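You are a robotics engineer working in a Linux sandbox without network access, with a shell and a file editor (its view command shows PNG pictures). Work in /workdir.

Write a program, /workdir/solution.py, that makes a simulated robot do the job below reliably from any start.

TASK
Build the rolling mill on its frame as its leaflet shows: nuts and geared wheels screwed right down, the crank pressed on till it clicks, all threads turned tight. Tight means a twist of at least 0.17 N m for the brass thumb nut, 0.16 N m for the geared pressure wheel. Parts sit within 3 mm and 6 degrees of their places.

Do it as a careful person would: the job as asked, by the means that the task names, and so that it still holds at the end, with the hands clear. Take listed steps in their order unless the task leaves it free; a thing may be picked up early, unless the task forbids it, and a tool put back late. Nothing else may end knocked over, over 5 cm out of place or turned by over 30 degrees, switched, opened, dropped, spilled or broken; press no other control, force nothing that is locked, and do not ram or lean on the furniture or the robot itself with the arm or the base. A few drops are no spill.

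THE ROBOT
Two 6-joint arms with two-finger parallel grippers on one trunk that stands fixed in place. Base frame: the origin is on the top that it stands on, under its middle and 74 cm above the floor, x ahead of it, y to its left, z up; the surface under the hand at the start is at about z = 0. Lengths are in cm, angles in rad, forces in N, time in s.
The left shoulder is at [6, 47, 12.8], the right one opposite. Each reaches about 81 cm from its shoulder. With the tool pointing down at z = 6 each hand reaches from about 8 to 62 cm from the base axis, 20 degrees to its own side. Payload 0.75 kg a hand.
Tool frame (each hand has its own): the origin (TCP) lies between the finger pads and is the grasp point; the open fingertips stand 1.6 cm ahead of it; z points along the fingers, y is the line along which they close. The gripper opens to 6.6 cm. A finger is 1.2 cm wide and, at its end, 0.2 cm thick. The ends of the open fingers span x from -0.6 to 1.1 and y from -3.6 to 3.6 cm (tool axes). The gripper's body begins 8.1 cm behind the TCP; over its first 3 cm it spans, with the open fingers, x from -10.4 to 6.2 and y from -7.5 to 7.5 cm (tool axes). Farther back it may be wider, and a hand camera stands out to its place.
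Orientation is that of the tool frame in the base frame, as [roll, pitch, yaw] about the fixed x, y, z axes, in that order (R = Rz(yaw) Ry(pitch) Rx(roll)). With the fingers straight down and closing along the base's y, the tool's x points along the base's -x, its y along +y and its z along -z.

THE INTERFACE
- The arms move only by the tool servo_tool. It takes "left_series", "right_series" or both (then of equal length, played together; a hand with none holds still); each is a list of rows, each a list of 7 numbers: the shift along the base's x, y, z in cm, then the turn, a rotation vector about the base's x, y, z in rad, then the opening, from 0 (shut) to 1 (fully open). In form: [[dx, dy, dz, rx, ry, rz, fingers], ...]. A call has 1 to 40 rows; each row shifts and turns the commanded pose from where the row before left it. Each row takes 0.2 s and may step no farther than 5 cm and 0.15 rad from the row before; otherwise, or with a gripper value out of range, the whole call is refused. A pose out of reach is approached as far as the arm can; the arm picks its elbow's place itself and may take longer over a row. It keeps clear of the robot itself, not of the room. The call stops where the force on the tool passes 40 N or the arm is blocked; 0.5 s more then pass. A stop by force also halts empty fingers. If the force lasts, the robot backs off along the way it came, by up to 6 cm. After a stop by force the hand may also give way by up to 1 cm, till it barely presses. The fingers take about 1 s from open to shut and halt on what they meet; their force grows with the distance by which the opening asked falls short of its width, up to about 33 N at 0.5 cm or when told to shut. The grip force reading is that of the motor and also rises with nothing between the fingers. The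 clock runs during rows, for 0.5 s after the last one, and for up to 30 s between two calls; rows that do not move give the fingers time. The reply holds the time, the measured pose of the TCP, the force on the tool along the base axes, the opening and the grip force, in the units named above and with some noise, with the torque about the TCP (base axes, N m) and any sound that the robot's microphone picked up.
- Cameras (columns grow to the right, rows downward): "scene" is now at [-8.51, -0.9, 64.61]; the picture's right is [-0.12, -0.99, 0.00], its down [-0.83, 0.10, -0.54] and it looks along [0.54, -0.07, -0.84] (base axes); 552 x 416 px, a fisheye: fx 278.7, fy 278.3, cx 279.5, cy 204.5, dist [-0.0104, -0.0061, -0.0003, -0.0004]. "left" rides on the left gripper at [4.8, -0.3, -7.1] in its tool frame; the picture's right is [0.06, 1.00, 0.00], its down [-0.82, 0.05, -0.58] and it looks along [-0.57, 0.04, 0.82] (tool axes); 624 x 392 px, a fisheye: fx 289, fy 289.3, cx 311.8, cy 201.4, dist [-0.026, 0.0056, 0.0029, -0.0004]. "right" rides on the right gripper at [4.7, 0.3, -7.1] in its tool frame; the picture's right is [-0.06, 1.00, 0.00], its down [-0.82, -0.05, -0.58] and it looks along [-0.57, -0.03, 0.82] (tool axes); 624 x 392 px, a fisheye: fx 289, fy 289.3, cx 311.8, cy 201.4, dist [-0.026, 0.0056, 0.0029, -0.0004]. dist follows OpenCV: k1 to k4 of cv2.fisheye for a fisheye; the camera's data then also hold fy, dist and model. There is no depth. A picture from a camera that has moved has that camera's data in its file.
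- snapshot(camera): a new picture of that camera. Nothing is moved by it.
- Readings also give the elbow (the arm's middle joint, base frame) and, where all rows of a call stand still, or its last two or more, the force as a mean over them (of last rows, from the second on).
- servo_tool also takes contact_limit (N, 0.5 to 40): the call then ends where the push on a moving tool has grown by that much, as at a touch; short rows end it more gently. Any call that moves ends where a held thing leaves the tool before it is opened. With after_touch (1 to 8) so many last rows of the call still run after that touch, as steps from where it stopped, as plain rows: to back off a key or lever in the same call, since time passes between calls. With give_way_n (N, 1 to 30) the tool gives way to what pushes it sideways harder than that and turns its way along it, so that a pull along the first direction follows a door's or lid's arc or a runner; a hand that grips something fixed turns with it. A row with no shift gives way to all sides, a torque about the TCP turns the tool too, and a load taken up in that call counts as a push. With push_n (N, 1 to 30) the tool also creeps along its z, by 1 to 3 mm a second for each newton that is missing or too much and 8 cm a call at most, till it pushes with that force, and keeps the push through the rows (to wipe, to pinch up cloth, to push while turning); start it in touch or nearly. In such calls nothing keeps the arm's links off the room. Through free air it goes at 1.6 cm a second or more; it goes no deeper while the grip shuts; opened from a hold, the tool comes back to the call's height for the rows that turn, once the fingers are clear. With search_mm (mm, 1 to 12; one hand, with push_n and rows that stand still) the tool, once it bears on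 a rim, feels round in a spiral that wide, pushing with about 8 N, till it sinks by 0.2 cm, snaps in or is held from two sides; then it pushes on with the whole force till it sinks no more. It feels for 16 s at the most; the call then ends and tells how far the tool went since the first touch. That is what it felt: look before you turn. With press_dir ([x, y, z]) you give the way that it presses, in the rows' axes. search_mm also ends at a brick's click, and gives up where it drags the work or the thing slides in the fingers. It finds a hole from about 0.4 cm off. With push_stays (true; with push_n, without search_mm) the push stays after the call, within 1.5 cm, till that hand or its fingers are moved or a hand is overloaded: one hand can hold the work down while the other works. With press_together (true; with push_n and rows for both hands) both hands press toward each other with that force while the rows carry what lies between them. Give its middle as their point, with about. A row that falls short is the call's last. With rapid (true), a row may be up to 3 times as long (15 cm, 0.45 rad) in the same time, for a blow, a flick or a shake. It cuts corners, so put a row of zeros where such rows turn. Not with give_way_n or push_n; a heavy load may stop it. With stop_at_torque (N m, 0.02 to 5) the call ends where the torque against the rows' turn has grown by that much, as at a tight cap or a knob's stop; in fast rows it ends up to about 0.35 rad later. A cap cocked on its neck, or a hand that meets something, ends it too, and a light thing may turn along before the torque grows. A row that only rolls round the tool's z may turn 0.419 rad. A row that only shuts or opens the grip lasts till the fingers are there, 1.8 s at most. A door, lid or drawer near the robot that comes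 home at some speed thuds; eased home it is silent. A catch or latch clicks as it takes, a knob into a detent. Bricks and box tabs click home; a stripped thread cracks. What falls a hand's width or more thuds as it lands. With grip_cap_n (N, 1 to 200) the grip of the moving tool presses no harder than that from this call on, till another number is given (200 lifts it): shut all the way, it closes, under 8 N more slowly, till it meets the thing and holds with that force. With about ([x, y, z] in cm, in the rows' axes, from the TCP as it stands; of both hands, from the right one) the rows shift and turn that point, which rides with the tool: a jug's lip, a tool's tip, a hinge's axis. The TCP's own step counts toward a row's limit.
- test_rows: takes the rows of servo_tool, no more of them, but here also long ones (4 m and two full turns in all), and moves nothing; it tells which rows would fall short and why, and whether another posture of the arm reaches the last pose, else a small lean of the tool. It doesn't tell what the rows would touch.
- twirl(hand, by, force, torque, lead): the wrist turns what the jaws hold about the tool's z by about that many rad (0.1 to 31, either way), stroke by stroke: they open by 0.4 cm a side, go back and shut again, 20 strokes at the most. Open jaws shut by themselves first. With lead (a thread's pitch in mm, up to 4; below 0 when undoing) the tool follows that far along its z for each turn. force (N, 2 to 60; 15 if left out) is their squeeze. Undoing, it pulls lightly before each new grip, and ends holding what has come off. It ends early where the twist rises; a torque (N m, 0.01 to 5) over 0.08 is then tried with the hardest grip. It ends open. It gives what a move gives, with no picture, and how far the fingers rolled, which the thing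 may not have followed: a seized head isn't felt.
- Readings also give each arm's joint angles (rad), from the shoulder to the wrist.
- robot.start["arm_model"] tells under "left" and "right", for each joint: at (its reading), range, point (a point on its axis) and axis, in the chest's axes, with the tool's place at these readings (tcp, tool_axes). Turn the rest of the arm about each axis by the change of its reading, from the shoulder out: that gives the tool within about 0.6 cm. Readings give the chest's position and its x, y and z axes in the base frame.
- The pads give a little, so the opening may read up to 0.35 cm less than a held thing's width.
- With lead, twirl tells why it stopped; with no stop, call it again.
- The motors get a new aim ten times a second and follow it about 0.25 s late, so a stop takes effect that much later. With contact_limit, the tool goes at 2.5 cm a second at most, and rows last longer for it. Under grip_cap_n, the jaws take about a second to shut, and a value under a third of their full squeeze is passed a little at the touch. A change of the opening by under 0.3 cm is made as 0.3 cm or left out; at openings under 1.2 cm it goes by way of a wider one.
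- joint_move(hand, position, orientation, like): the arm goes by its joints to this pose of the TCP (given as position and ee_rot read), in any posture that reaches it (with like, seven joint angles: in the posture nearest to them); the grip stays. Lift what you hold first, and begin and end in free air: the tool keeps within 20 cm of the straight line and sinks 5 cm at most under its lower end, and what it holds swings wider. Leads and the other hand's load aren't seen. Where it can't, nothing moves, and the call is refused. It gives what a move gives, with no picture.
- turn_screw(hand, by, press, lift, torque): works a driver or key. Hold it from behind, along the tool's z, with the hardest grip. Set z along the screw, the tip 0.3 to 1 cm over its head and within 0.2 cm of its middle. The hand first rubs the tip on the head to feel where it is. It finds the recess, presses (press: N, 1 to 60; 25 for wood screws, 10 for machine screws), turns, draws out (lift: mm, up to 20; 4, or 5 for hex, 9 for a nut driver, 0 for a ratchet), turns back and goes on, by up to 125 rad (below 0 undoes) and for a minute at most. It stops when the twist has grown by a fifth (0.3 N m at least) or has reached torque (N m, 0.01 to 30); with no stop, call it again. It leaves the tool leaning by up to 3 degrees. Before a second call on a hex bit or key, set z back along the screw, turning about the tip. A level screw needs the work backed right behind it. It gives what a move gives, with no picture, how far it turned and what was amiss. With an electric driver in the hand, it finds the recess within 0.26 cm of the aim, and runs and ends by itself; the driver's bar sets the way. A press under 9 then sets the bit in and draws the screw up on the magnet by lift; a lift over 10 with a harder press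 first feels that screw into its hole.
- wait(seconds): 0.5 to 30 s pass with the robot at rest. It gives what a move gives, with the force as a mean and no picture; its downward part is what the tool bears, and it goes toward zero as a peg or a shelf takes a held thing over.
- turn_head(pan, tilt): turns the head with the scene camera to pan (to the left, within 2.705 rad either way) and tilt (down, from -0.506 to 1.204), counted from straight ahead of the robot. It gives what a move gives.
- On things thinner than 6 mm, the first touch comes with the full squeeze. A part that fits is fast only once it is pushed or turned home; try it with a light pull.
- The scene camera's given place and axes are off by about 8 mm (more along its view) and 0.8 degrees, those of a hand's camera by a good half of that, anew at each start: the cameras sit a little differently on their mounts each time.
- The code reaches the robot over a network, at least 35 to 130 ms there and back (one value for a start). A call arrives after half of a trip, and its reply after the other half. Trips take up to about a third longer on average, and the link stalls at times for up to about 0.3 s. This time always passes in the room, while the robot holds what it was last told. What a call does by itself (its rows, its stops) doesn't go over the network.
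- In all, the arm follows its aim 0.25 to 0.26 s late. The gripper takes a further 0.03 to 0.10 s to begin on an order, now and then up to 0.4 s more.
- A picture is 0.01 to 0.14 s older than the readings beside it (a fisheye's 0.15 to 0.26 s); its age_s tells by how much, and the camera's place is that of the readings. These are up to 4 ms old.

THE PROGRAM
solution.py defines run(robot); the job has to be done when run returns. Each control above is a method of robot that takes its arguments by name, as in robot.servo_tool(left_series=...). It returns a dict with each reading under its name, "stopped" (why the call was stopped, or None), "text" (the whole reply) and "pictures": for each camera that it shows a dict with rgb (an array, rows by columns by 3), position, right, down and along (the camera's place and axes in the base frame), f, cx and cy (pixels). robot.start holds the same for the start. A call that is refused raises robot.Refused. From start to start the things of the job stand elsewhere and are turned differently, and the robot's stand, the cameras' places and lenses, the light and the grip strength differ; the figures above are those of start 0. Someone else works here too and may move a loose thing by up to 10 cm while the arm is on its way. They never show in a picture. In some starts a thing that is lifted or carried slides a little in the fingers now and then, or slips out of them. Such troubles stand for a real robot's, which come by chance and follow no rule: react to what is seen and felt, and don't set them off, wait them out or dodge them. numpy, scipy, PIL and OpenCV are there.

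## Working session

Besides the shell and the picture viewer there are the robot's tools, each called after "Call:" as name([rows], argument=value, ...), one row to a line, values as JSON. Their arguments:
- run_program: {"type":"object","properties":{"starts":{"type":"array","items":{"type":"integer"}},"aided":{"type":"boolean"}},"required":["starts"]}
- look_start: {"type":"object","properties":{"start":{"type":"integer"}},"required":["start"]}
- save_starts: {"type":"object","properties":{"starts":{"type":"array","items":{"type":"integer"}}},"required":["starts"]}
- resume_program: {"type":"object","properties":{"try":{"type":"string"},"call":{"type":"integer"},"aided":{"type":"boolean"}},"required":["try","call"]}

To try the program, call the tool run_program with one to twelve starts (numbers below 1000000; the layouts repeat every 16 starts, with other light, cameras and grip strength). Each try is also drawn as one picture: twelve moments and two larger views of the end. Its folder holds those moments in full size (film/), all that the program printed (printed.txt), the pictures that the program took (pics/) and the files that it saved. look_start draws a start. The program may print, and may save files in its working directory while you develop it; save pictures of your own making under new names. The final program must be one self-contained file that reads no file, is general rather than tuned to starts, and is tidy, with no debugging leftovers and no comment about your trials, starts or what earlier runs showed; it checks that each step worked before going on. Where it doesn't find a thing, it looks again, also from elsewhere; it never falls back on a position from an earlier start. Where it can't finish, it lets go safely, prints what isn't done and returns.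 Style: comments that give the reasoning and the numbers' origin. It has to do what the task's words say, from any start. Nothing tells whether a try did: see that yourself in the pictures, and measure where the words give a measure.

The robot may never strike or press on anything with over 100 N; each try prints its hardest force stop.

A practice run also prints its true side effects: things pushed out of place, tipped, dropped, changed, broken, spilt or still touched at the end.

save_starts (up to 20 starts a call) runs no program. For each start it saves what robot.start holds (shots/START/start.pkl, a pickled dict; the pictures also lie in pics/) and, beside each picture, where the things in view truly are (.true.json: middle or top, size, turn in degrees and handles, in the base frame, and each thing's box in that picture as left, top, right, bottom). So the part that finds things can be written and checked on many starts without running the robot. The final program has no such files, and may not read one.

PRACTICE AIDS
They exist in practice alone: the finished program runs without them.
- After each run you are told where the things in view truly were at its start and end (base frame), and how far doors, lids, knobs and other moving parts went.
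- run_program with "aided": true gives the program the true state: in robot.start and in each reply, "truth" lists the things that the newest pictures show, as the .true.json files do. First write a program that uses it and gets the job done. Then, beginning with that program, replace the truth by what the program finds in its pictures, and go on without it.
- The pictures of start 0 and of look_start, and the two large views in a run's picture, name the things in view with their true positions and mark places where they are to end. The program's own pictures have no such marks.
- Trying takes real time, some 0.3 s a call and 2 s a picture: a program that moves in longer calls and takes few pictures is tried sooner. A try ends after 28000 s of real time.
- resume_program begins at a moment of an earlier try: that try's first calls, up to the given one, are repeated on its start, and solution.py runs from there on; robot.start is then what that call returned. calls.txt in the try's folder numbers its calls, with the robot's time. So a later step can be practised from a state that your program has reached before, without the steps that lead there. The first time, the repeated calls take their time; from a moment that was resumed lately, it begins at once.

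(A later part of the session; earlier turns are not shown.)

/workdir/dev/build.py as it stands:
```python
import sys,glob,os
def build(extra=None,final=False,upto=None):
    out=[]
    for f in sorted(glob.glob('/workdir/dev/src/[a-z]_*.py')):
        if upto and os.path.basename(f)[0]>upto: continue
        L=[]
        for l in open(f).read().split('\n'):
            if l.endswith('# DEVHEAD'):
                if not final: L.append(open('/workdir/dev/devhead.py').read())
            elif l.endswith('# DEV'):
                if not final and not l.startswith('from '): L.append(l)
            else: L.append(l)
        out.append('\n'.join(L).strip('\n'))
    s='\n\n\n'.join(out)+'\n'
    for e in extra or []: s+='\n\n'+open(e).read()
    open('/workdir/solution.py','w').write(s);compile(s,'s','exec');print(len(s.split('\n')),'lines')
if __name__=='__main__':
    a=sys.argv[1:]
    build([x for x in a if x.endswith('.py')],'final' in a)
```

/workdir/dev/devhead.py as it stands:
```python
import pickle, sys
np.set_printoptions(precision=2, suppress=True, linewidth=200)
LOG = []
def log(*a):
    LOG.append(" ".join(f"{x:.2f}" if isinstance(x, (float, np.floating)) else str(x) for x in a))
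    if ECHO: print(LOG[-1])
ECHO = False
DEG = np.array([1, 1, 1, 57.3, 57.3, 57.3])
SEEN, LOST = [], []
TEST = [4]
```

```bash
cd /workdir/dev; sed -i '/^TEST = \[4\]$/d' devhead.py; sed -i '/if TEST: X = X @ turn(EX, TEST.pop())  # DEV/d' src/h_job.py; grep -n TEST src/*.py devhead.py; python build.py final; python lint.py | head -20; wc -l ../solution.py; cp ../solution.py final_v2.py; sed -n 1880,2210p ../solution.py
```

```text
2209 lines
unused defs []
unused attrs set()
unused globals ['_']
unused in seen_edges {'eye'}
unused in set_on {'seat'}
long []
['log(', 'open(', 'open(']
2208 ../solution.py


# ------------------------------------------------------------------------------------------------
# The job: the leaflet's steps in their order.
# ------------------------------------------------------------------------------------------------
DRIVE_AXIS, TOP_AXIS, SHOE_TOP, BRIDGE_BASE, BRIDGE_TOP = 8.47, 12.13, 14.45, 15.0, 16.2
SIDES = (("gear side", 1), ("crank side", -1))


def block_seats(kind, z, drop):
    return [Seat(f"{side} {kind}", kind, shift(0, s * HOUSING_Y, z), PILLAR_TOP - z, drop) for side, s in SIDES]


SEATS = [
    *block_seats("saddle", SEAT, 1.8),
    Seat("drive roll", "drive roll", shift(z=DRIVE_AXIS), PILLAR_TOP + 1.9 - DRIVE_AXIS),
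    *block_seats("spacer", 8.45, 1.2),
    Seat("top roll", "top roll", shift(z=TOP_AXIS), PILLAR_TOP + 1.9 - TOP_AXIS),
    *block_seats("shoe", 12.09, 1.2),
    Seat("gear guard", "guard", shift(0, PIN_Y - 1.2, PLATE_TOP), PIN_TOP - PLATE_TOP, berth=(0, 2.5, 3),
         gauge=(0, -2.2, 13.3), limit=0.24),    # its roof's edge: 0.3 cm off if that rests on the shoe
    Seat("feed guide", "guide", shift(POST_X, 0, PLATE_TOP), POST_TOP - PLATE_TOP, berth=(0, 0, 6)),
    Seat("bridge", "bridge", shift(z=BRIDGE_BASE), STUD_TOP - BRIDGE_BASE, berth=(0, 0, 1.5)),
    *(Seat(f"{side} nut", "nut", shift(-s * STUD_X, s * HOUSING_Y, BRIDGE_TOP), STUD_TOP - BRIDGE_TOP, 0.6)
      for side, s in SIDES),
    *(Seat(f"{side} wheel", "wheel", shift(0, s * HOUSING_Y, SHOE_TOP), BRIDGE_TOP - SHOE_TOP, 1.3)
      for side, s in SIDES),
    Seat("tee handle", "tee", shift(z=BRIDGE_TOP), 3.6, berth=(0, 0, 2)),
    Seat("crank", "crank", shift(0, -5.4, DRIVE_AXIS) @ ALONG_Y @ turn(EZ, -90), 1.95, berth=(0, 0, 2)),
]

STROKE = 5.8    # rad: what the hand's last joint can turn, less a margin
# The twist (N m) that counts as tight, over that of a freely running thread.  The task asks for 0.17;
# the joint's friction grows by a third of its load, and the reading scatters by 0.03.
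TIGHT = 0.31


class Job(Handler):
    # ---- putting a part in its place ----

    def check_hold(self, arm, seat):
        """Gives up a try when the part can't be fitted in the way that it now sits in the fingers."""
        thing, grasp = arm.held, arm.held.grasp.as_held(arm.held.hold)
        askew = thing.kind in THREADED and (lean_of(thing.hold) > 6 or norm(apply(thing.hold, grasp.point)[:2]) > 0.35)
        if askew or self.seat_effort(arm, self.room(thing), seat, grasp, 0.35)[0] == math.inf:
            raise Trouble(f"the {thing.kind} has shifted too far in the fingers")

    def offer(self, arm, seat):
        """Holds a part just off its seat, lined up by sight; gives the pose that it is to take."""
        thing = arm.held
        X = self.seat_effort(arm, self.room(thing), seat, thing.grasp)[1]
        self.carry(arm, X @ pose(seat.berth + seat.entry * EZ))
        for _ in range(3):
            self.check_hold(arm, seat)
            self.steer(arm, X @ shift(z=seat.entry + 0.6))
            self.look(arm)
            off = untwist(inv(X @ shift(z=seat.entry + 0.6)) @ thing.X)
            if norm(off[:2]) < 0.25 and norm(off[3:]) < 0.12:
                break
        return X

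    def enter(self, arm, seat, X, entry):
        """Dabs the part on to its place till it sinks in, each time a little farther off the middle.

        The arm pushes with about 25 N for each cm that it falls short, and 10 N can pivot a tall
        part in the fingers, so a dab goes down in two halves."""
        for k in range(18):
            self.check_hold(arm, seat)
            aim = X @ shift(*0.011 * k * SCATTER[k, :2].clip(-1.5, 1.5), entry)
            for height in (0.4, 0.25):
                if norm((inv(aim) @ arm.held.X)[:2, 3]) > 0.06:
                    self.steer(arm, aim @ shift(z=height), 0.25)
            if (self.steer(arm, aim @ shift(z=-0.25), 0.25, free=False)[2] < 0.2 + 0.1 * (k % 3)
                    and self.steer(arm, aim @ shift(z=-0.55), 0.25, free=False)[2] < 0.28):
                return
            self.steer(arm, aim @ shift(z=0.55), 0.25)
            self.look(arm)
        raise Trouble(f"the {arm.held.kind} does not go in")

    def slide_block(self, arm, seat, X):
        """Slides a block down between its pillars, keeping it outward so that it passes the barrel.

        It goes as far as there is room for the hand, and falls the rest of the way."""
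        thing, heights = arm.held, np.arange(0, seat.entry, 0.1)
        postures = [arm.line(arm.eased(X @ shift(z=h) @ inv(thing.hold), X[:3, 3]), 99)[0] for h in heights]
        end = min(heights[np.argmax(arm.gaps(self.room(thing), postures, thing.grasp.loose) > 0.05)], seat.drop - 0.25)
        for outward in (0.15, 0.3, 0.45):
            aim = shift(0, math.copysign(outward, X[1, 3])) @ X
            self.steer(arm, aim @ shift(z=min(2.2, seat.entry - 0.6)), 0.5, free=False, contact_limit=14)
            if self.steer(arm, aim @ shift(z=end), 0.25, free=False, contact_limit=14)[2] + end < max(1.3, end + 0.2):
                break

    def lay_roll(self, arm, seat, X):
        """Lays a roll in its grooves, midway between them, or the next blocks would not pass it."""
        for _ in range(4):
            self.steer(arm, X @ shift(z=2.2), 0.5, free=False)
            self.look(arm)
            self.enter(arm, seat, X, 1.5)
            self.steer(arm, X @ shift(z=0.5), 0.2)
            _, along, high = self.steer(arm, X @ shift(z=-0.05), 0.2, free=False)
            if abs(along) < 0.09 and high < 0.7:
                break

    def set_on(self, arm, seat, X):
        """Lowers a part over its pins or its post."""
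        for _ in range(3):
            if self.steer(arm, X @ shift(z=-0.2), 0.4, free=False, contact_limit=12)[2] < 0.55:
                break

    def set_guard(self, arm, seat, X):
        """Lowers the guard leaning outward, for its roof passes the shoe with under 2 mm to spare."""
        X = X @ turn(EX, -2)
        self.steer(arm, X @ shift(z=0.35), 0.25, free=False)
        self.set_on(arm, seat, X)

    def start_thread(self, arm, seat, X):
        """Turns a nut or wheel on to its thread under a light push."""
        for _ in range(3):
            self.steer(arm, X @ shift(z=0.3), 0.25, free=False)
            roll = arm.roll
            arm.spin(STROKE / 2 - roll, 0.2)
            if self.has_caught(arm):
                return
            arm.spin(roll - arm.roll, 0.2)
            self.steer(arm, X @ shift(z=seat.entry + 0.6), free=False)
            self.look(arm)
            self.enter(arm, seat, X, seat.entry)
        raise Trouble(f"the {seat.name} does not catch its thread")

    def has_caught(self, arm):
        """Tries the held part by a light pull. A stretched arm may stick, so it pulls till that is felt."""
        X = arm.held.X
        for up in (0.9, 1.4):
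            if up + self.steer(arm, shift(z=up) @ X, 0.3, free=False)[2] > 0.25:
                return False
            if arm.force[2] < -10:
                break
        return True

    def press_crank(self, thing):
        """Pushes on the hub with a fingertip on either side of its bore; a grip slides before it clicks."""
        X, room = thing.X, self.room(thing)
        face, before = vec(0.15, 0, 2.0), X @ shift(z=2.5)
        turns = [(R @ turn(EY, lean), np.sign(lean))
                 for R in ALL_ROUND for lean in (-50, -40, -30, -20, 20, 30, 40, 50)]
        # Leant fingers touch with the corners of their tips, 0.5 cm off the middle.
        pushes = [Grasp("crank", (face - 0.5 * s * R[:3, 0], 0, 1.4, None), R, False) for R, s in turns]
        ways = best({(arm, push): self.effort(arm, room, [X @ shift(z=0.5), before], push, push.width)
                     - (lean_of(X @ push.T) / 30) ** 2 + (lean_of(push.T) / 25) ** 2
                     for arm in self.arms for push in pushes}, 1)
        if not ways:
            raise Missing("no hand can push the crank on")
        (arm, push), = ways
        arm.opening, arm.clicked = push.width, False
        self.go(arm, arm.joints(arm.eased(before @ push.T, apply(before, push.point))))
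        self.look(arm)
        self.glide(arm, X @ shift(z=1.2) @ push.T, 0.3)
        self.look(arm)
        self.glide(arm, X @ shift(z=0.1) @ push.T, 0.2, free=False)
        touch = arm.q
        # A push fit needs up to 24 N; friction and the fingers' give take half of what is aimed at.
        for force in (12, 24, 34, 42, 48, 54, 60, 65, 70):
            reply = arm.press(touch, apply(X, face), -force * X[:3, 2])
            if (arm.clicked or reply["stopped"] or norm(arm.force) > 33
                    or norm((arm.tool() - arm.tool(touch))[:3, 3]) > 0.8):
                break
        self.glide(arm, X @ shift(z=3) @ push.T, 0.4)
        if not arm.clicked:
            raise Trouble("the crank has not clicked")

    # ---- screwing ----

    def take_hold(self, thing, seat, roll, squeeze):
        """Lifts the open fingers off a nut or wheel, rolls the hand, and takes it round its rim again."""
        arm, grasp, tips = thing.arm, grasps(seat.kind)[0], seat.X[:3, 3] + (0.5 if seat.kind == "nut" else 4.9) * EZ

        def posture(up, roll):
            T = arm.eased(pose(tips + (up + TIP) * EZ) @ DOWN, tips + up * EZ, ARM_LENGTH - 0.6)
            q = inverse(arm.side, inv(arm.base) @ T) - arm.zeros
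            return np.append(q[:5], ROLL_SIGN[arm.side] * roll)

        arm.grip(grasp.wide)
        if norm(arm.tool()[:3, 3] - tips) > 4:
            self.go(arm, posture(3, roll))
            self.look(arm)
        arm.follow(arm.paced([posture(2.2, arm.roll)], 1))
        arm.spin(roll - arm.roll)
        arm.follow([posture(up, roll) for up in (1.4, 0.5, 0)])
        for _ in range(3):      # a stretched arm may stop up to a centimetre short
            if norm(apply(arm.tool(), TIP * EZ).clip((-9, -9, tips[2])) - tips) > 0.3:
                arm.follow([posture(0, roll)])
        arm.grip(0, grip_cap_n=squeeze)
        if arm.width < 0.7 * grasp.width:
            self.release(arm, grasp.wide, 3.5 * EZ)
            thing.lose()
            raise Trouble(f"the {seat.name} has come off its thread")

    def screw_down(self, thing, seat):
        """Runs a started nut or wheel down with a light grip, stroke by stroke, and turns it tight.

        A stop on torque may turn the part back a little, so the last turns are small plain steps.
        The wheel's rim gives so long a lever that a light grip does for these too."""
        arm, (light, firm), idle = thing.arm, (14, 200) if seat.kind == "nut" else (9, 15), [0.06]
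        for _ in range(16):     # a nut takes 6 turns, a wheel 4
            self.take_hold(thing, seat, -STROKE / 2, light)
            stopped = arm.spin(STROKE, stop_at_torque=0.08)["stopped"]
            if not stopped:
                idle.append(arm.twist)
                continue
            self.take_hold(thing, seat, -0.5, firm)
            for _ in range(16):
                arm.spin(0.05)
                if arm.twist - np.median(idle) > TIGHT:
                    return self.release(arm, thing.grasp.wide, 3.5 * EZ)
        self.release(arm, thing.grasp.wide, 3.5 * EZ)
        raise Missing(f"the {seat.name} does not come tight")

    # ---- the steps ----

    def sits(self, arm, thing, seat):
        """Looks whether a part has gone home: it must fit the pictures better there than on its way in."""
        X, others, views = min(seat.poses, key=lambda X: angle_between(X, thing.X)), self.placed(thing), []
        arm.grip(FULL_OPENING)
        for bearing in (None, -70 * arm.sign, -10 * arm.sign):
            if bearing is None or self.aim(arm, thing.middle, bearing, 20, 22):
                views.append(self.look(arm))
            fits = [Fit(views, thing.shape, X @ shift(z=h), doubt(0.1, 0.1, 0.25, 1, 1, 4), others, reach=6)
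                    for h in np.arange(0, seat.entry + 0.6, 0.55)]
            fit = max(fits, key=lambda f: f.quality * (1.15 if f is fits[0] else 1))
            if (fit.quality > 0.7 * LEAST_QUALITY[thing.kind] and seat.has(fit.X)
                    and (seat.misfit(fit.X)[0] < seat.limit or seat.kind == "crank")):  # which is yet to be pressed
                thing.X = X
                return True
        thing.X = fit.X
        if fit.quality < LEAST_QUALITY[thing.kind]:
            thing.lose()
        return False

    def fetch(self, seat):
        """Gets a part for a seat into a hand that can fit it, by way of the bench if need be.

        A part that is found in the seat already is left there."""
        things = [t for t in self.things if t.kind == seat.kind and not t.fitted]
        for _ in range(7):
            for thing in things:
                if thing.X is None:
                    self.find_again(thing, [seat.X @ shift(z=h) for h in np.arange(0, seat.entry + 0.6, 0.8)])
                if seat.has(thing.X):
                    return thing
            plans = [(*plan, t) for t in things if (plan := self.plan(t, seat))]
            if not plans:
                self.make_room(things[0])
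                continue
            _, arm, grasp, relay, thing = min(plans, key=lambda p: p[0])
            thing.failed.append((arm, grasp))
            taken = self.pick(arm, thing, grasp)
            thing.failed.pop()
            if taken and relay is None:
                return thing
            if taken:
                self.put(arm, relay)
        raise Trouble(f"the {seat.kind} could not be taken up")

    def fit(self, seat):
        """One try at a step of the leaflet."""
        self.free_hands(seat)
        thing = self.fetch(seat)
        arm = thing.arm
        if arm.held:
            X, arm.clicked = self.offer(arm, seat), False
            self.enter(arm, seat, X, seat.entry)
            {"saddle": self.slide_block, "spacer": self.slide_block, "shoe": self.slide_block,
             "drive roll": self.lay_roll, "top roll": self.lay_roll, "guard": self.set_guard,
             "nut": self.start_thread, "wheel": self.start_thread}.get(seat.kind, self.set_on)(arm, seat, X)
            arm.held, thing.X = None, X
            if seat.kind not in THREADED:
                up = max(3.5, STUD_TOP + 2.5 - arm.tool()[2, 3]) * EZ
                self.release(arm, thing.grasp.loose, -5 * arm.tool()[:3, 2] if seat.kind == "crank" else up)
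        if seat.kind in THREADED:
            self.screw_down(thing, seat)
        if not self.sits(arm, thing, seat):
            raise Trouble(f"the {seat.name} is not seen in its place")
        if seat.kind == "crank" and not arm.clicked:
            self.press_crank(thing)
        thing.fitted = True

    def free_hands(self, seat):
        """After a failed try, draws what a hand still holds back from the seat and lays it down."""
        for arm in self.arms:
            if arm.held:
                x, y, z = (inv(seat.X) @ arm.held.X)[:3, 3]
                if math.hypot(x, y) < 2.5 and -1 < z < seat.entry + 1:
                    self.steer(arm, pose((seat.entry + 1.5 - z) * seat.X[:3, 2]) @ arm.held.X, free=False)
                self.set_aside(arm)

    def leave(self, seat):
        """Lays down whatever is still held, and takes the hands clear of the mill."""
        for action, argument in [(self.free_hands, seat)] + [(self.park, arm) for arm in self.arms]:
            try:
                action(argument)
            except (Trouble, self.robot.Refused) as trouble:
                print(f"On leaving: {trouble}")


def persist(name, action, *arguments):
    """Does a step; after a slip or a miss, it begins that step again."""
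    for _ in range(10):
        try:
            return action(*arguments)
        except Missing:
            raise
        except Trouble as trouble:
            print(f"{name}: {trouble}")
    raise Missing(f"ten tries at the {name} have failed")


def run(robot):
    job, to_do = None, list(SEATS)
    try:
        job = Job(robot)
        persist("survey", job.survey)
        while to_do:
            persist(to_do[0].name, job.fit, to_do[0])
            to_do.pop(0)
        print("The mill is built.")
    except Exception as trouble:        # whatever it was, the hands still have to let go and leave
        print(f"Stopped: {trouble}. Not done: {', '.join(seat.name for seat in to_do)}.")
    if job:
        job.leave((to_do or SEATS)[0])
```

Call:
run_program(starts=[109,111,112,113,114,115,116,118], aided=false)

```text
start 109: the program ran to its end; ended at 908 s after 545 calls; force stops 0; side effects: none; picture: runs/032_start109/film.png
truly, at the start (base frame, cm): bronze bearing saddle middle [5.5, 10.4, 1.2], turned 56.0 degrees; bronze bearing saddle middle [47.9, 2.7, 1.2], turned 90.0 degrees; long drive roll middle [27.4, 29.1, 2.8], turned 27.0 degrees; white bearing spacer middle [48.2, 25.6, 1.8], turned 178.0 degrees; white bearing spacer middle [12.2, 12.5, 1.8], turned 165.0 degrees; short top roll middle [32.8, 33.0, 2.8], turned 27.0 degrees; black bearing shoe middle [43.8, 16.2, 1.2], turned -93.0 degrees; black bearing shoe middle [20.1, 6.9, 1.2], turned 130.0 degrees; mill bridge middle [30.6, -18.4, 2.4], turned -88.0 degrees; pinion tee handle middle [47.3, -18.6, 6.5], turned 93.0 degrees; gear guard middle [8.3, -12.4, 6.7], turned 130.0 degrees; feed guide middle [17.9, -11.2, 4.8], turned 81.0 degrees; brass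 thumb nut middle [18.8, -2.0, 0.7], turned 145.0 degrees; geared pressure wheel middle [39.7, -11.4, 3.0], turned -20.0 degrees; brass thumb nut middle [19.3, -22.5, 0.7], turned 122.0 degrees; geared pressure wheel middle [51.4, -28.3, 3.0], turned -30.0 degrees
truly, at the end (base frame, cm): bronze bearing saddle middle [32.0, -1.1, 7.4], turned 90.0 degrees; long drive roll middle [32.0, 2.8, 8.5], turned 0.0 degrees; white bearing spacer middle [32.0, -1.1, 10.3], turned -90.0 degrees; short top roll middle [32.0, 3.7, 12.1], turned 0.0 degrees; black bearing shoe middle [32.0, -1.1, 13.3], turned -90.0 degrees; black bearing shoe middle [32.0, 7.1, 13.3], turned -90.0 degrees; mill bridge middle [32.0, 3.0, 17.4], turned -90.0 degrees; pinion tee handle middle [47.3, -18.6, 6.5], turned 93.0 degrees; gear guard middle [32.0, 10.7, 7.9], turned -90.0 degrees; feed guide middle [27.3, 3.0, 6.0], turned -90.0 degrees; brass thumb nut middle [29.3, 7.1, 16.9], turned -177.0 degrees; geared pressure wheel middle [39.7, -11.4, 3.0], turned -20.0 degrees; brass thumb nut middle [19.1, 7.9, 1.1], turned -98.0 degrees; geared pressure wheel middle [51.4, -28.3, 3.0], turned -30.0 degrees; mill crank middle [39.7, -26.2, 2.9], turned -85.0 degrees; small acrylic sign middle [28.7, -43.5, 3.5], turned -90.0 degrees
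crank side saddle: the saddle is not where it was
crank side nut: the nut slipped out of the fingers
Stopped: the nut is nowhere to be seen. Not done: crank side nut, gear side wheel, crank side wheel, tee handle, crank.

start 111: the program ran to its end; ended at 1548 s after 909 calls; force stops 0; side effects: none; picture: runs/032_start111/film.png
truly, at the start (base frame, cm): bronze bearing saddle middle [17.6, 28.7, 1.2], turned 115.0 degrees; bronze bearing saddle middle [45.1, 25.5, 1.2], turned -7.0 degrees; long drive roll middle [25.1, 24.2, 2.8], turned -11.0 degrees; white bearing spacer middle [45.5, 31.4, 1.8], turned 74.0 degrees; white bearing spacer middle [46.1, 8.2, 1.8], turned -96.0 degrees; short top roll middle [31.8, 23.9, 2.8], turned -11.0 degrees; black bearing shoe middle [40.6, 17.6, 1.2], turned 169.0 degrees; black bearing shoe middle [44.3, 3.2, 1.2], turned -100.0 degrees; mill bridge middle [33.5, -15.5, 2.4], turned -102.0 degrees; pinion tee handle middle [44.4, -22.1, 6.5], turned 99.0 degrees; gear guard middle [17.3, -20.7, 6.7], turned 76.0 degrees; feed guide middle [13.9, 11.1, 4.8], turned 75.0 degrees; brass thumb nut middle [15.1, 3.9, 0.7], turned -40.0 degrees; geared pressure wheel middle [38.8, -4.9, 3.0], turned -177.0 degrees; brass thumb nut middle [13.2, -10.4, 0.7], turned -156.0 degrees; geared pressure wheel middle [49.9, -27.8, 3.0], turned 128.0 degrees
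truly, at the end (base frame, cm): long drive roll middle [32.0, 2.9, 8.5], turned 0.0 degrees; short top roll middle [32.0, 3.7, 12.1], turned 0.0 degrees; black bearing shoe middle [32.0, 7.2, 13.3], turned 90.0 degrees; mill bridge middle [32.0, 2.9, 17.4], turned -90.0 degrees; pinion tee handle middle [31.9, 2.9, 19.9], turned 90.0 degrees; gear guard middle [31.9, 10.7, 7.9], turned -90.0 degrees; feed guide middle [27.3, 3.1, 6.0], turned -89.0 degrees; brass thumb nut middle [29.3, 7.1, 16.9], turned -32.0 degrees; geared pressure wheel middle [31.9, -1.2, 17.5], turned -130.0 degrees; brass thumb nut middle [34.7, -1.1, 16.9], turned -167.0 degrees; geared pressure wheel middle [32.0, 7.0, 17.5], turned -100.0 degrees; mill crank middle [32.0, -5.3, 5.7], turned 1.0 degrees; small acrylic sign middle [28.7, -43.5, 3.5], turned -90.0 degrees; stepped plywood cheek middle [39.0, -40.5, 10.9], turned -90.0 degrees; stepped plywood cheek middle [39.0, -46.5, 10.9], turned -90.0 degrees; blue painted spool middle [20.0, -39.3, 2.2], turned 90.0 degrees
crank side wheel: the wheel is not where it was
crank side wheel: the wheel is not where it was
The mill is built.

start 112: the program ran to its end; ended at 1271 s after 740 calls; force stops 0; side effects: none; picture: runs/032_start112/film.png
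truly, at the start (base frame, cm): bronze bearing saddle middle [6.3, 12.7, 1.2], turned -110.0 degrees; bronze bearing saddle middle [56.0, 28.7, 1.2], turned -128.0 degrees; long drive roll middle [20.3, 29.7, 2.8], turned -8.0 degrees; white bearing spacer middle [40.0, 34.7, 1.8], turned 79.0 degrees; white bearing spacer middle [42.7, 26.2, 1.8], turned 137.0 degrees; short top roll middle [27.0, 29.8, 2.8], turned -8.0 degrees; black bearing shoe middle [34.4, -15.0, 1.2], turned 113.0 degrees; black bearing shoe middle [35.0, 17.3, 1.2], turned -120.0 degrees; mill bridge middle [45.2, 6.9, 2.4], turned 79.0 degrees; pinion tee handle middle [47.4, -13.7, 6.5], turned 88.0 degrees; gear guard middle [14.4, 6.4, 6.7], turned 83.0 degrees; feed guide middle [11.7, -4.5, 4.8], turned -103.0 degrees; brass thumb nut middle [27.4, -13.1, 0.7], turned -122.0 degrees; geared pressure wheel middle [42.8, -4.5, 3.0], turned -173.0 degrees; brass thumb nut middle [18.5, -6.8, 0.7], turned 69.0 degrees; geared pressure wheel middle [55.1, -23.8, 3.0], turned 93.0 degrees
truly, at the end (base frame, cm): long drive roll middle [32.0, 3.0, 8.5], turned 0.0 degrees; white bearing spacer middle [32.0, -1.1, 10.3], turned 90.0 degrees; short top roll middle [32.0, 3.8, 12.1], turned 0.0 degrees; black bearing shoe middle [32.0, -1.1, 13.3], turned 90.0 degrees; mill bridge middle [32.0, 3.0, 17.4], turned 90.0 degrees; pinion tee handle middle [32.1, 3.0, 19.9], turned 90.0 degrees; gear guard middle [32.0, 10.7, 7.9], turned -90.0 degrees; feed guide middle [27.3, 3.1, 6.0], turned -90.0 degrees; brass thumb nut middle [34.7, -1.1, 16.9], turned -144.0 degrees; geared pressure wheel middle [32.0, -1.1, 17.5], turned -139.0 degrees; brass thumb nut middle [29.3, 7.1, 16.9],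 turned 74.0 degrees; geared pressure wheel middle [32.0, 7.1, 17.5], turned 63.0 degrees; mill crank middle [32.0, -5.3, 5.7], turned 0.0 degrees; small acrylic sign middle [28.7, -43.5, 3.5], turned -90.0 degrees; stepped plywood cheek middle [39.0, -40.5, 10.9], turned -90.0 degrees; blue painted spool middle [20.0, -39.3, 2.2], turned 90.0 degrees
The mill is built.

start 113: the program ran to its end; ended at 1360 s after 792 calls; force stops 0; side effects: none; picture: runs/032_start113/film.png
truly, at the start (base frame, cm): bronze bearing saddle middle [45.1, 15.9, 1.2], turned -32.0 degrees; bronze bearing saddle middle [40.9, 30.2, 1.2], turned 122.0 degrees; long drive roll middle [12.8, 17.4, 2.8], turned -4.0 degrees; white bearing spacer middle [43.7, 45.0, 1.8], turned 157.0 degrees; white bearing spacer middle [46.1, 0.1, 1.8], turned 77.0 degrees; short top roll middle [19.5, 17.9, 2.8], turned -4.0 degrees; black bearing shoe middle [47.0, 6.6, 1.2], turned 12.0 degrees; black bearing shoe middle [56.2, 31.1, 1.2], turned 157.0 degrees; mill bridge middle [31.4, -17.7, 2.4], turned -99.0 degrees; pinion tee handle middle [46.7, -13.3, 6.5], turned 90.0 degrees; gear guard middle [20.9, -0.6, 6.7], turned -90.0 degrees; feed guide middle [12.8, -2.2, 4.8], turned 86.0 degrees; brass thumb nut middle [17.1, -8.0, 0.7], turned 178.0 degrees; geared pressure wheel middle [46.6, -6.3, 3.5], turned 90.0 degrees; brass thumb nut middle [17.6, -17.3, 0.7], turned 108.0 degrees; geared pressure wheel middle [47.5, -29.1, 3.0], turned 146.0 degrees
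truly, at the end (base frame, cm): long drive roll middle [32.1, 3.0, 8.5], turned 0.0 degrees; white bearing spacer middle [32.0, -1.1, 10.3], turned -90.0 degrees; short top roll middle [32.0, 3.8, 12.1], turned 0.0 degrees; black bearing shoe middle [32.0, -1.1, 13.3], turned 90.0 degrees; black bearing shoe middle [32.0, 7.2, 13.3], turned 90.0 degrees; mill bridge middle [32.1, 2.9, 17.4], turned -90.0 degrees; pinion tee handle middle [32.1, 3.0, 19.9], turned 90.0 degrees; gear guard middle [31.9, 10.8, 7.9], turned -90.0 degrees; feed guide middle [27.4, 3.1, 6.0], turned -90.0 degrees; brass thumb nut middle [29.3, 7.1, 16.9], turned 169.0 degrees; geared pressure wheel middle [32.1, -1.2, 17.5], turned 65.0 degrees; brass thumb nut middle [34.7, -1.1, 16.9], turned 89.0 degrees; geared pressure wheel middle [32.1, 7.0, 17.5], turned -173.0 degrees; mill crank middle [32.1, -5.3, 5.7], turned 1.0 degrees; small acrylic sign middle [28.7, -43.5, 3.5], turned -90.0 degrees; stepped plywood cheek middle [39.0, -40.5, 10.9], turned -90.0 degrees
The mill is built.

start 114: the program ran to its end; ended at 1298 s after 788 calls; force stops 0; side effects: none; picture: runs/032_start114/film.png
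truly, at the start (base frame, cm): bronze bearing saddle middle [40.8, 26.1, 1.2], turned 174.0 degrees; bronze bearing saddle middle [50.5, 31.5, 1.2], turned -136.0 degrees; long drive roll middle [22.6, 24.0, 2.8], turned 1.0 degrees; white bearing spacer middle [44.8, 5.6, 1.8], turned 29.0 degrees; white bearing spacer middle [36.3, -9.8, 1.8], turned 85.0 degrees; short top roll middle [29.2, 25.1, 2.8], turned 1.0 degrees; black bearing shoe middle [7.9, 22.0, 1.2], turned 117.0 degrees; black bearing shoe middle [50.7, 41.0, 1.2], turned 60.0 degrees; mill bridge middle [28.8, -19.0, 2.4], turned -82.0 degrees; pinion tee handle middle [46.0, -21.1, 6.5], turned 79.0 degrees; gear guard middle [42.9, 18.4, 6.7], turned 22.0 degrees; feed guide middle [8.1, -7.3, 4.8], turned -55.0 degrees; brass thumb nut middle [14.1, 1.1, 0.7], turned -31.0 degrees; geared pressure wheel middle [47.3, -14.2, 3.5], turned 79.0 degrees; brass thumb nut middle [16.4, -10.1, 0.7], turned 62.0 degrees; geared pressure wheel middle [47.5, -29.7, 3.0], turned 115.0 degrees
truly, at the end (base frame, cm): bronze bearing saddle middle [32.0, -1.1, 7.4], turned -90.0 degrees; long drive roll middle [32.0, 2.9, 8.5], turned 0.0 degrees; white bearing spacer middle [32.0, -1.1, 10.3], turned -90.0 degrees; short top roll middle [32.0, 3.9, 12.1], turned 0.0 degrees; black bearing shoe middle [32.0, -1.1, 13.3], turned -90.0 degrees; mill bridge middle [32.0, 3.1, 17.4], turned 90.0 degrees; pinion tee handle middle [32.0, 3.0, 19.9], turned 90.0 degrees; gear guard middle [32.0, 10.8, 7.9], turned -90.0 degrees; feed guide middle [27.3, 3.1, 6.0], turned -90.0 degrees; brass thumb nut middle [29.3, 7.1, 16.9], turned -14.0 degrees; geared pressure wheel middle [32.0, -1.0, 17.5], turned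 62.0 degrees; brass thumb nut middle [34.7, -1.1, 16.9], turned 42.0 degrees; geared pressure wheel middle [32.0, 7.2, 17.5], turned 170.0 degrees; mill crank middle [32.0, -5.3, 5.7], turned 23.0 degrees; small acrylic sign middle [28.7, -43.5, 3.5], turned -90.0 degrees; stepped plywood cheek middle [39.0, -40.5, 10.9], turned -90.0 degrees
The mill is built.

start 115: the program ran to its end; ended at 1336 s after 798 calls; force stops 1, the hardest at 40 N; side effects: none; picture: runs/032_start115/film.png
truly, at the start (base frame, cm): bronze bearing saddle middle [43.2, 2.1, 1.2], turned -74.0 degrees; bronze bearing saddle middle [26.3, 13.8, 1.2], turned -95.0 degrees; long drive roll middle [10.8, 7.1, 2.8], turned 27.0 degrees; white bearing spacer middle [26.9, 23.7, 1.8], turned -7.0 degrees; white bearing spacer middle [40.1, -4.2, 1.8], turned -155.0 degrees; short top roll middle [16.2, 11.0, 2.8], turned 27.0 degrees; black bearing shoe middle [9.2, 22.7, 1.2], turned -120.0 degrees; black bearing shoe middle [36.4, 14.9, 1.2], turned 117.0 degrees; mill bridge middle [29.6, -24.9, 2.4], turned -87.0 degrees; pinion tee handle middle [45.5, -27.7, 6.5], turned 95.0 degrees; gear guard middle [10.5, -7.9, 6.7], turned 173.0 degrees; feed guide middle [11.2, -29.5, 4.8], turned 140.0 degrees; brass thumb nut middle [19.2, -15.3, 0.7], turned 116.0 degrees; geared pressure wheel middle [44.4, -12.4, 3.0], turned 118.0 degrees; brass thumb nut middle [23.2, -33.3, 0.7], turned 76.0 degrees; geared pressure wheel middle [46.1, -34.7, 3.5], turned 95.0 degrees
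truly, at the end (base frame, cm): long drive roll middle [32.1, -7.0, 8.5], turned 0.0 degrees; white bearing spacer middle [32.1, -11.0, 10.3], turned 90.0 degrees; short top roll middle [32.1, -6.2, 12.1], turned 0.0 degrees; black bearing shoe middle [32.0, -2.8, 13.3], turned 90.0 degrees; black bearing shoe middle [32.0, -11.1, 13.3], turned 90.0 degrees; mill bridge middle [32.0, -7.0, 17.4], turned -90.0 degrees; pinion tee handle middle [32.1, -7.0, 19.9], turned 90.0 degrees; gear guard middle [31.9, 0.8, 7.9], turned -90.0 degrees; feed guide middle [27.3, -7.0, 6.0], turned -90.0 degrees; brass thumb nut middle [29.3, -2.9, 16.9], turned 90.0 degrees; geared pressure wheel middle [32.0, -2.9, 17.5], turned 145.0 degrees; geared pressure wheel middle [32.0, -11.1, 17.5], turned 77.0 degrees; mill crank middle [32.1, -15.3, 5.7], turned 1.0 degrees; white painted spool middle [20.0, -43.5, 2.2], turned 90.0 degrees; brass finial middle [29.0, -43.5, 1.1], turned 90.0 degrees; stepped plywood cheek middle [39.0, -50.5, 10.9], turned -90.0 degrees
crank side saddle: the saddle is not where it was
crank: the crank has shifted too far in the fingers
The mill is built.

start 116: the program ran to its end; ended at 1311 s after 781 calls; force stops 0; side effects: none; picture: runs/032_start116/film.png
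truly, at the start (base frame, cm): bronze bearing saddle middle [43.7, 10.8, 1.2], turned 76.0 degrees; bronze bearing saddle middle [46.9, 20.0, 1.2], turned 143.0 degrees; long drive roll middle [32.0, 36.8, 2.8], turned -17.0 degrees; white bearing spacer middle [44.0, 49.7, 1.8], turned 116.0 degrees; white bearing spacer middle [21.7, 36.6, 1.8], turned -27.0 degrees; short top roll middle [38.6, 35.7, 2.8], turned -17.0 degrees; black bearing shoe middle [19.3, 14.6, 1.2], turned -41.0 degrees; black bearing shoe middle [32.6, -0.8, 1.2], turned -122.0 degrees; mill bridge middle [24.6, -14.6, 2.4], turned 154.0 degrees; pinion tee handle middle [46.5, -7.5, 6.5], turned 90.0 degrees; gear guard middle [58.9, -20.3, 6.7], turned -12.0 degrees; feed guide middle [7.4, -15.0, 4.8], turned -176.0 degrees; brass thumb nut middle [17.7, 8.4, 0.7], turned 48.0 degrees; geared pressure wheel middle [44.9, 3.6, 3.0], turned 14.0 degrees; brass thumb nut middle [13.5, 3.5, 0.7], turned -41.0 degrees; geared pressure wheel middle [54.1, -11.2, 3.0], turned -93.0 degrees
truly, at the end (base frame, cm): bronze bearing saddle middle [32.0, 9.0, 7.4], turned -90.0 degrees; bronze bearing saddle middle [32.0, 17.2, 7.4], turned 90.0 degrees; long drive roll middle [32.0, 12.9, 8.5], turned 0.0 degrees; white bearing spacer middle [32.0, 17.2, 10.3], turned 90.0 degrees; white bearing spacer middle [32.0, 8.9, 10.3], turned 91.0 degrees; short top roll middle [32.0, 13.7, 12.1], turned 0.0 degrees; black bearing shoe middle [32.0, 17.1, 13.3], turned 90.0 degrees; black bearing shoe middle [32.0, 8.9, 13.3], turned -89.0 degrees; mill bridge middle [32.0, 13.0, 17.4], turned -90.0 degrees; pinion tee handle middle [32.0, 13.0, 19.9], turned 89.0 degrees; gear guard middle [32.0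, 20.8, 7.9], turned -90.0 degrees; feed guide middle [27.4, 13.0, 6.0], turned -90.0 degrees; geared pressure wheel middle [32.0, 17.1, 17.5], turned 25.0 degrees; brass thumb nut middle [29.3, 17.1, 16.9], turned -15.0 degrees; geared pressure wheel middle [32.0, 8.9, 17.5], turned -120.0 degrees; mill crank middle [32.1, 4.7, 5.7], turned 1.0 degrees
The mill is built.

start 118: the program ran to its end; ended at 1475 s after 876 calls; force stops 0; side effects: none; picture: runs/032_start118/film.png
truly, at the start (base frame, cm): bronze bearing saddle middle [37.7, 21.0, 1.2], turned 32.0 degrees; bronze bearing saddle middle [30.8, 38.9, 1.2], turned -122.0 degrees; long drive roll middle [18.8, 21.9, 2.8], turned 15.0 degrees; white bearing spacer middle [4.9, 13.3, 1.8], turned -177.0 degrees; white bearing spacer middle [47.8, 37.5, 1.8], turned 44.0 degrees; short top roll middle [25.0, 24.5, 2.8], turned 15.0 degrees; black bearing shoe middle [48.3, 28.3, 1.2], turned 75.0 degrees; black bearing shoe middle [41.7, 9.2, 1.2], turned 26.0 degrees; mill bridge middle [26.3, -16.7, 2.4], turned -18.0 degrees; pinion tee handle middle [46.1, -20.3, 6.5], turned 95.0 degrees; gear guard middle [-0.2, -17.3, 6.7], turned 148.0 degrees; feed guide middle [37.7, -13.6, 4.8], turned -89.0 degrees; brass thumb nut middle [17.4, -0.3, 0.7], turned 109.0 degrees; geared pressure wheel middle [46.3, -2.2, 3.0], turned 2.0 degrees; brass thumb nut middle [13.3, -23.3, 0.7], turned -91.0 degrees; geared pressure wheel middle [48.0, -30.7, 3.0], turned 60.0 degrees
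truly, at the end (base frame, cm): long drive roll middle [32.0, 2.9, 8.5], turned 0.0 degrees; white bearing spacer middle [32.0, -1.1, 10.3], turned 90.0 degrees; short top roll middle [32.0, 3.7, 12.1], turned 0.0 degrees; black bearing shoe middle [32.0, -1.1, 13.3], turned -90.0 degrees; mill bridge middle [32.0, 3.0, 17.4], turned 90.0 degrees; pinion tee handle middle [32.0, 3.0, 19.9], turned 91.0 degrees; gear guard middle [32.1, 10.7, 7.9], turned -90.0 degrees; feed guide middle [27.4, 3.0, 6.0], turned -90.0 degrees; brass thumb nut middle [34.7, -1.1, 16.9], turned -114.0 degrees; geared pressure wheel middle [32.0, -1.1, 17.5], turned -12.0 degrees; brass thumb nut middle [29.3, 7.1, 16.9], turned -85.0 degrees; geared pressure wheel middle [32.0, 7.1, 17.5], turned 125.0 degrees; mill crank middle [32.0, -5.3, 5.7], turned 2.0 degrees; small acrylic sign middle [28.7, -43.5, 3.5], turned -90.0 degrees; stepped plywood cheek middle [39.0, -40.5, 10.9], turned -90.0 degrees; blue painted spool middle [20.0, -39.3, 2.2], turned 90.0 degrees
gear guard: the guard has shifted too far in the fingers
gear side nut: the nut slipped out of the fingers
The mill is built.
```

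View /workdir/runs/032_start109/film.png

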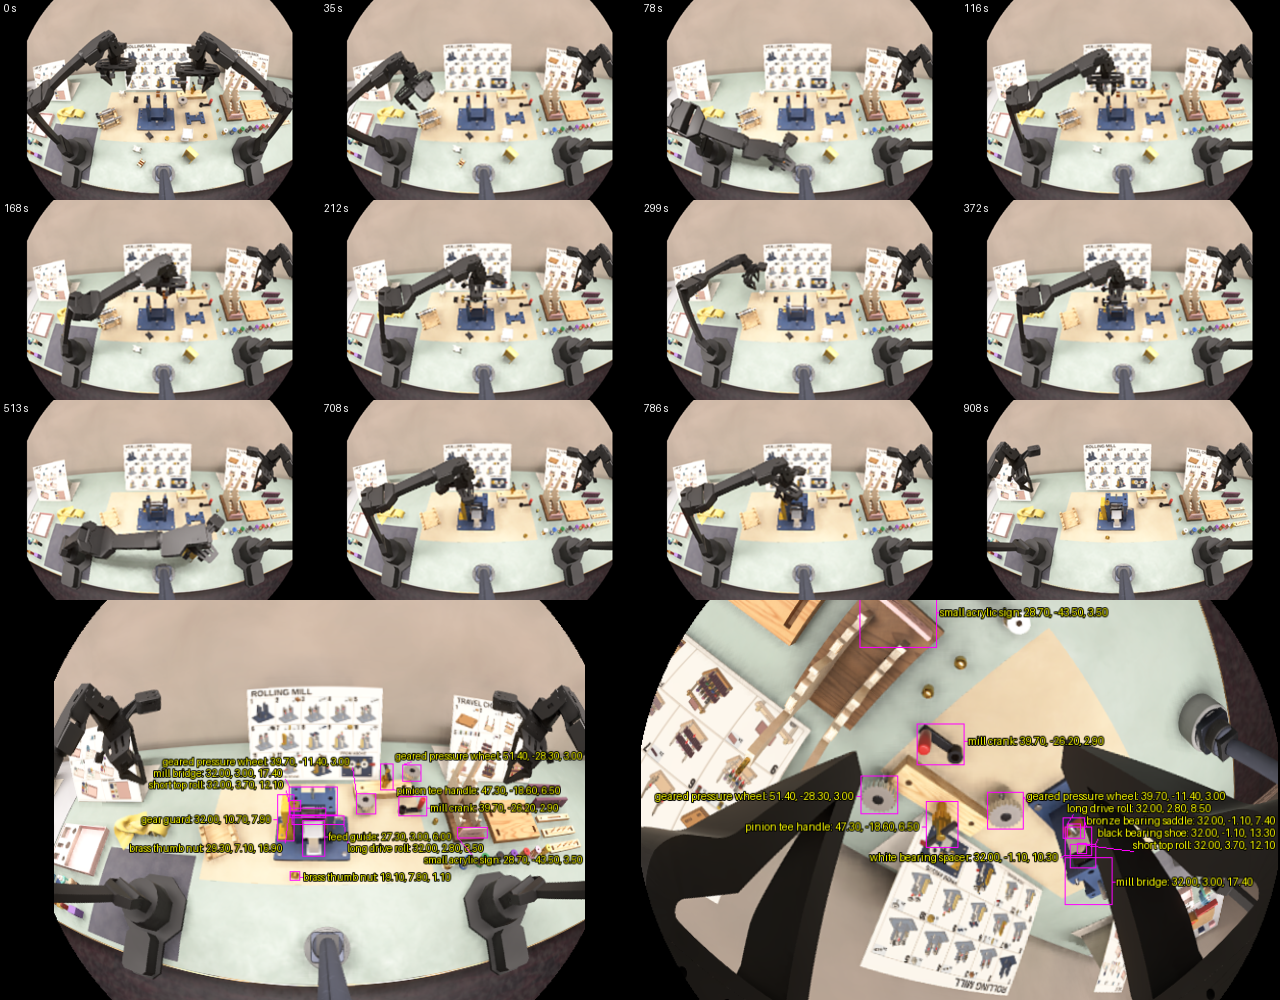

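```bash
cd /workdir/runs/032_start109; tail -40 calls.txt | cut -c1-160; ls pics | tail -60 | grep -v json | tr '\n' ' '; cd /workdir/dev; grep -n "def " src/f_cell.py src/g_hand.py | cut -c1-150
```

```text
506 830.5 s servo_tool
507 830.6 s snapshot
508 834.6 s servo_tool
509 834.7 s snapshot
510 838.3 s servo_tool
511 838.5 s snapshot
512 842.0 s servo_tool
513 842.2 s snapshot
514 846.6 s servo_tool
515 850.1 s servo_tool
516 850.2 s snapshot
517 852.6 s servo_tool
518 852.7 s snapshot
519 859.1 s servo_tool
520 861.8 s servo_tool
521 861.9 s snapshot
522 864.7 s servo_tool
523 864.8 s snapshot
524 867.4 s servo_tool
525 867.6 s snapshot
526 871.7 s servo_tool
527 871.8 s snapshot
528 874.6 s servo_tool
529 874.9 s snapshot
530 877.5 s servo_tool
531 877.6 s snapshot
532 880.8 s servo_tool
533 884.0 s servo_tool
534 884.2 s snapshot
535 886.8 s servo_tool
536 886.9 s snapshot
537 889.5 s servo_tool
538 889.7 s snapshot
539 893.7 s servo_tool
540 893.8 s snapshot
541 896.6 s servo_tool
542 896.8 s snapshot
543 899.6 s servo_tool
544 899.7 s snapshot
545 907.9 s servo_tool
432_right.png 436_left.png 438_left.png 443_left.png 445_left.png 447_left.png 540_left.png 543_right.png 545_right.png 550_right.png 553_right.png 555_right.png 558_right.png 560_right.png 562_right.png 564_right.png 567_left.png 569_left.png 572_right.png 574_right.png 576_right.png 578_right.png 581_right.png 583_right.png 586_left.png 588_left.png 590_left.png 592_left.png 594_left.png 596_left.png src/f_cell.py:41:    def __init__(self, kind, X=None):
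src/f_cell.py:46:    def middle(self):
src/f_cell.py:49:    def lose(self):
src/f_cell.py:55:    def __init__(self, robot):
src/f_cell.py:64:    def see_frame(self):
src/f_cell.py:78:    def placed(self, *but):
src/f_cell.py:82:    def room(self, *but, beside=None, more=()):
src/f_cell.py:91:    def other(self, arm):
src/f_cell.py:96:    def go(self, arm, goal, more=()):
src/f_cell.py:112:    def find_way(arm, room, goal, slope):
src/f_cell.py:117:        def are_clear(postures):
src/f_cell.py:122:        def is_open(i, j):
src/f_cell.py:146:    def rest_posture(arm):
src/f_cell.py:149:    def park(self, arm, more=()):
src/f_cell.py:156:    def look(self, arm):
src/f_cell.py:170:    def see_held(self, arm, view):
src/f_cell.py:184:    def aim(self, arm, target, bearing, lean, distance, more=()):
src/f_cell.py:196:    def free_spots(self, but=()):
src/f_cell.py:203:    def survey(self):
src/f_cell.py:220:    def calibrate(arm, views):
src/f_cell.py:231:    def find_parts(self, views):
src/f_cell.py:251:    def find_again(self, thing, likely=()):
src/f_cell.py:281:    def best_fit(self, views, thing, middle, within, likely):
src/f_cell.py:303:        def trust(fit):
src/g_hand.py:9:def block_holds(z, height):
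src/g_hand.py:49:    def __init__(self, kind, hold, R, for_fitting):
src/g_hand.py:61:    def as_held(self, hold):
src/g_hand.py:68:def grasps(kind):
src/g_hand.py:76:def lean_of(T):
src/g_hand.py:81:def best(efforts, count):
src/g_hand.py:92:    def __init__(self, name, kind, X, entry, drop=0.0, berth=(0, 0, 2.8), gauge=(0, 0, 0), limit=0.3):
src/g_hand.py:97:    def misfit(self, X):
src/g_hand.py:105:    def has(self, X):
src/g_hand.py:116:    def effort(arm, room, poses, grasp, opening, leeway=0.0, most_ease=MOST_EASE):
src/g_hand.py:133:    def lift(room, thing, X):
src/g_hand.py:139:    def bench_ways(self, thing, X, among=None):
src/g_hand.py:146:    def seat_effort(self, arm, room, seat, grasp, leeway=0.0):
src/g_hand.py:152:    def plan(self, thing, seat):
src/g_hand.py:177:    def relays(self, thing, rest, brings, takes):
src/g_hand.py:186:    def clear_places(self, thing, rest):
src/g_hand.py:198:    def locate(self, arm, thing, anew=False):
src/g_hand.py:217:    def glide(arm, T, step=0.6, **options):
src/g_hand.py:224:    def pick(self, arm, thing, grasp):
src/g_hand.py:265:    def carry(self, arm, X):
src/g_hand.py:273:    def steer(self, arm, X, step=0.6, **options):
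src/g_hand.py:282:    def release(self, arm, opening, away):
src/g_hand.py:289:    def put(self, arm, X):
src/g_hand.py:297:    def set_aside(self, arm, away_from=(0, 0, 99)):
src/g_hand.py:308:    def make_room(self, thing):
```

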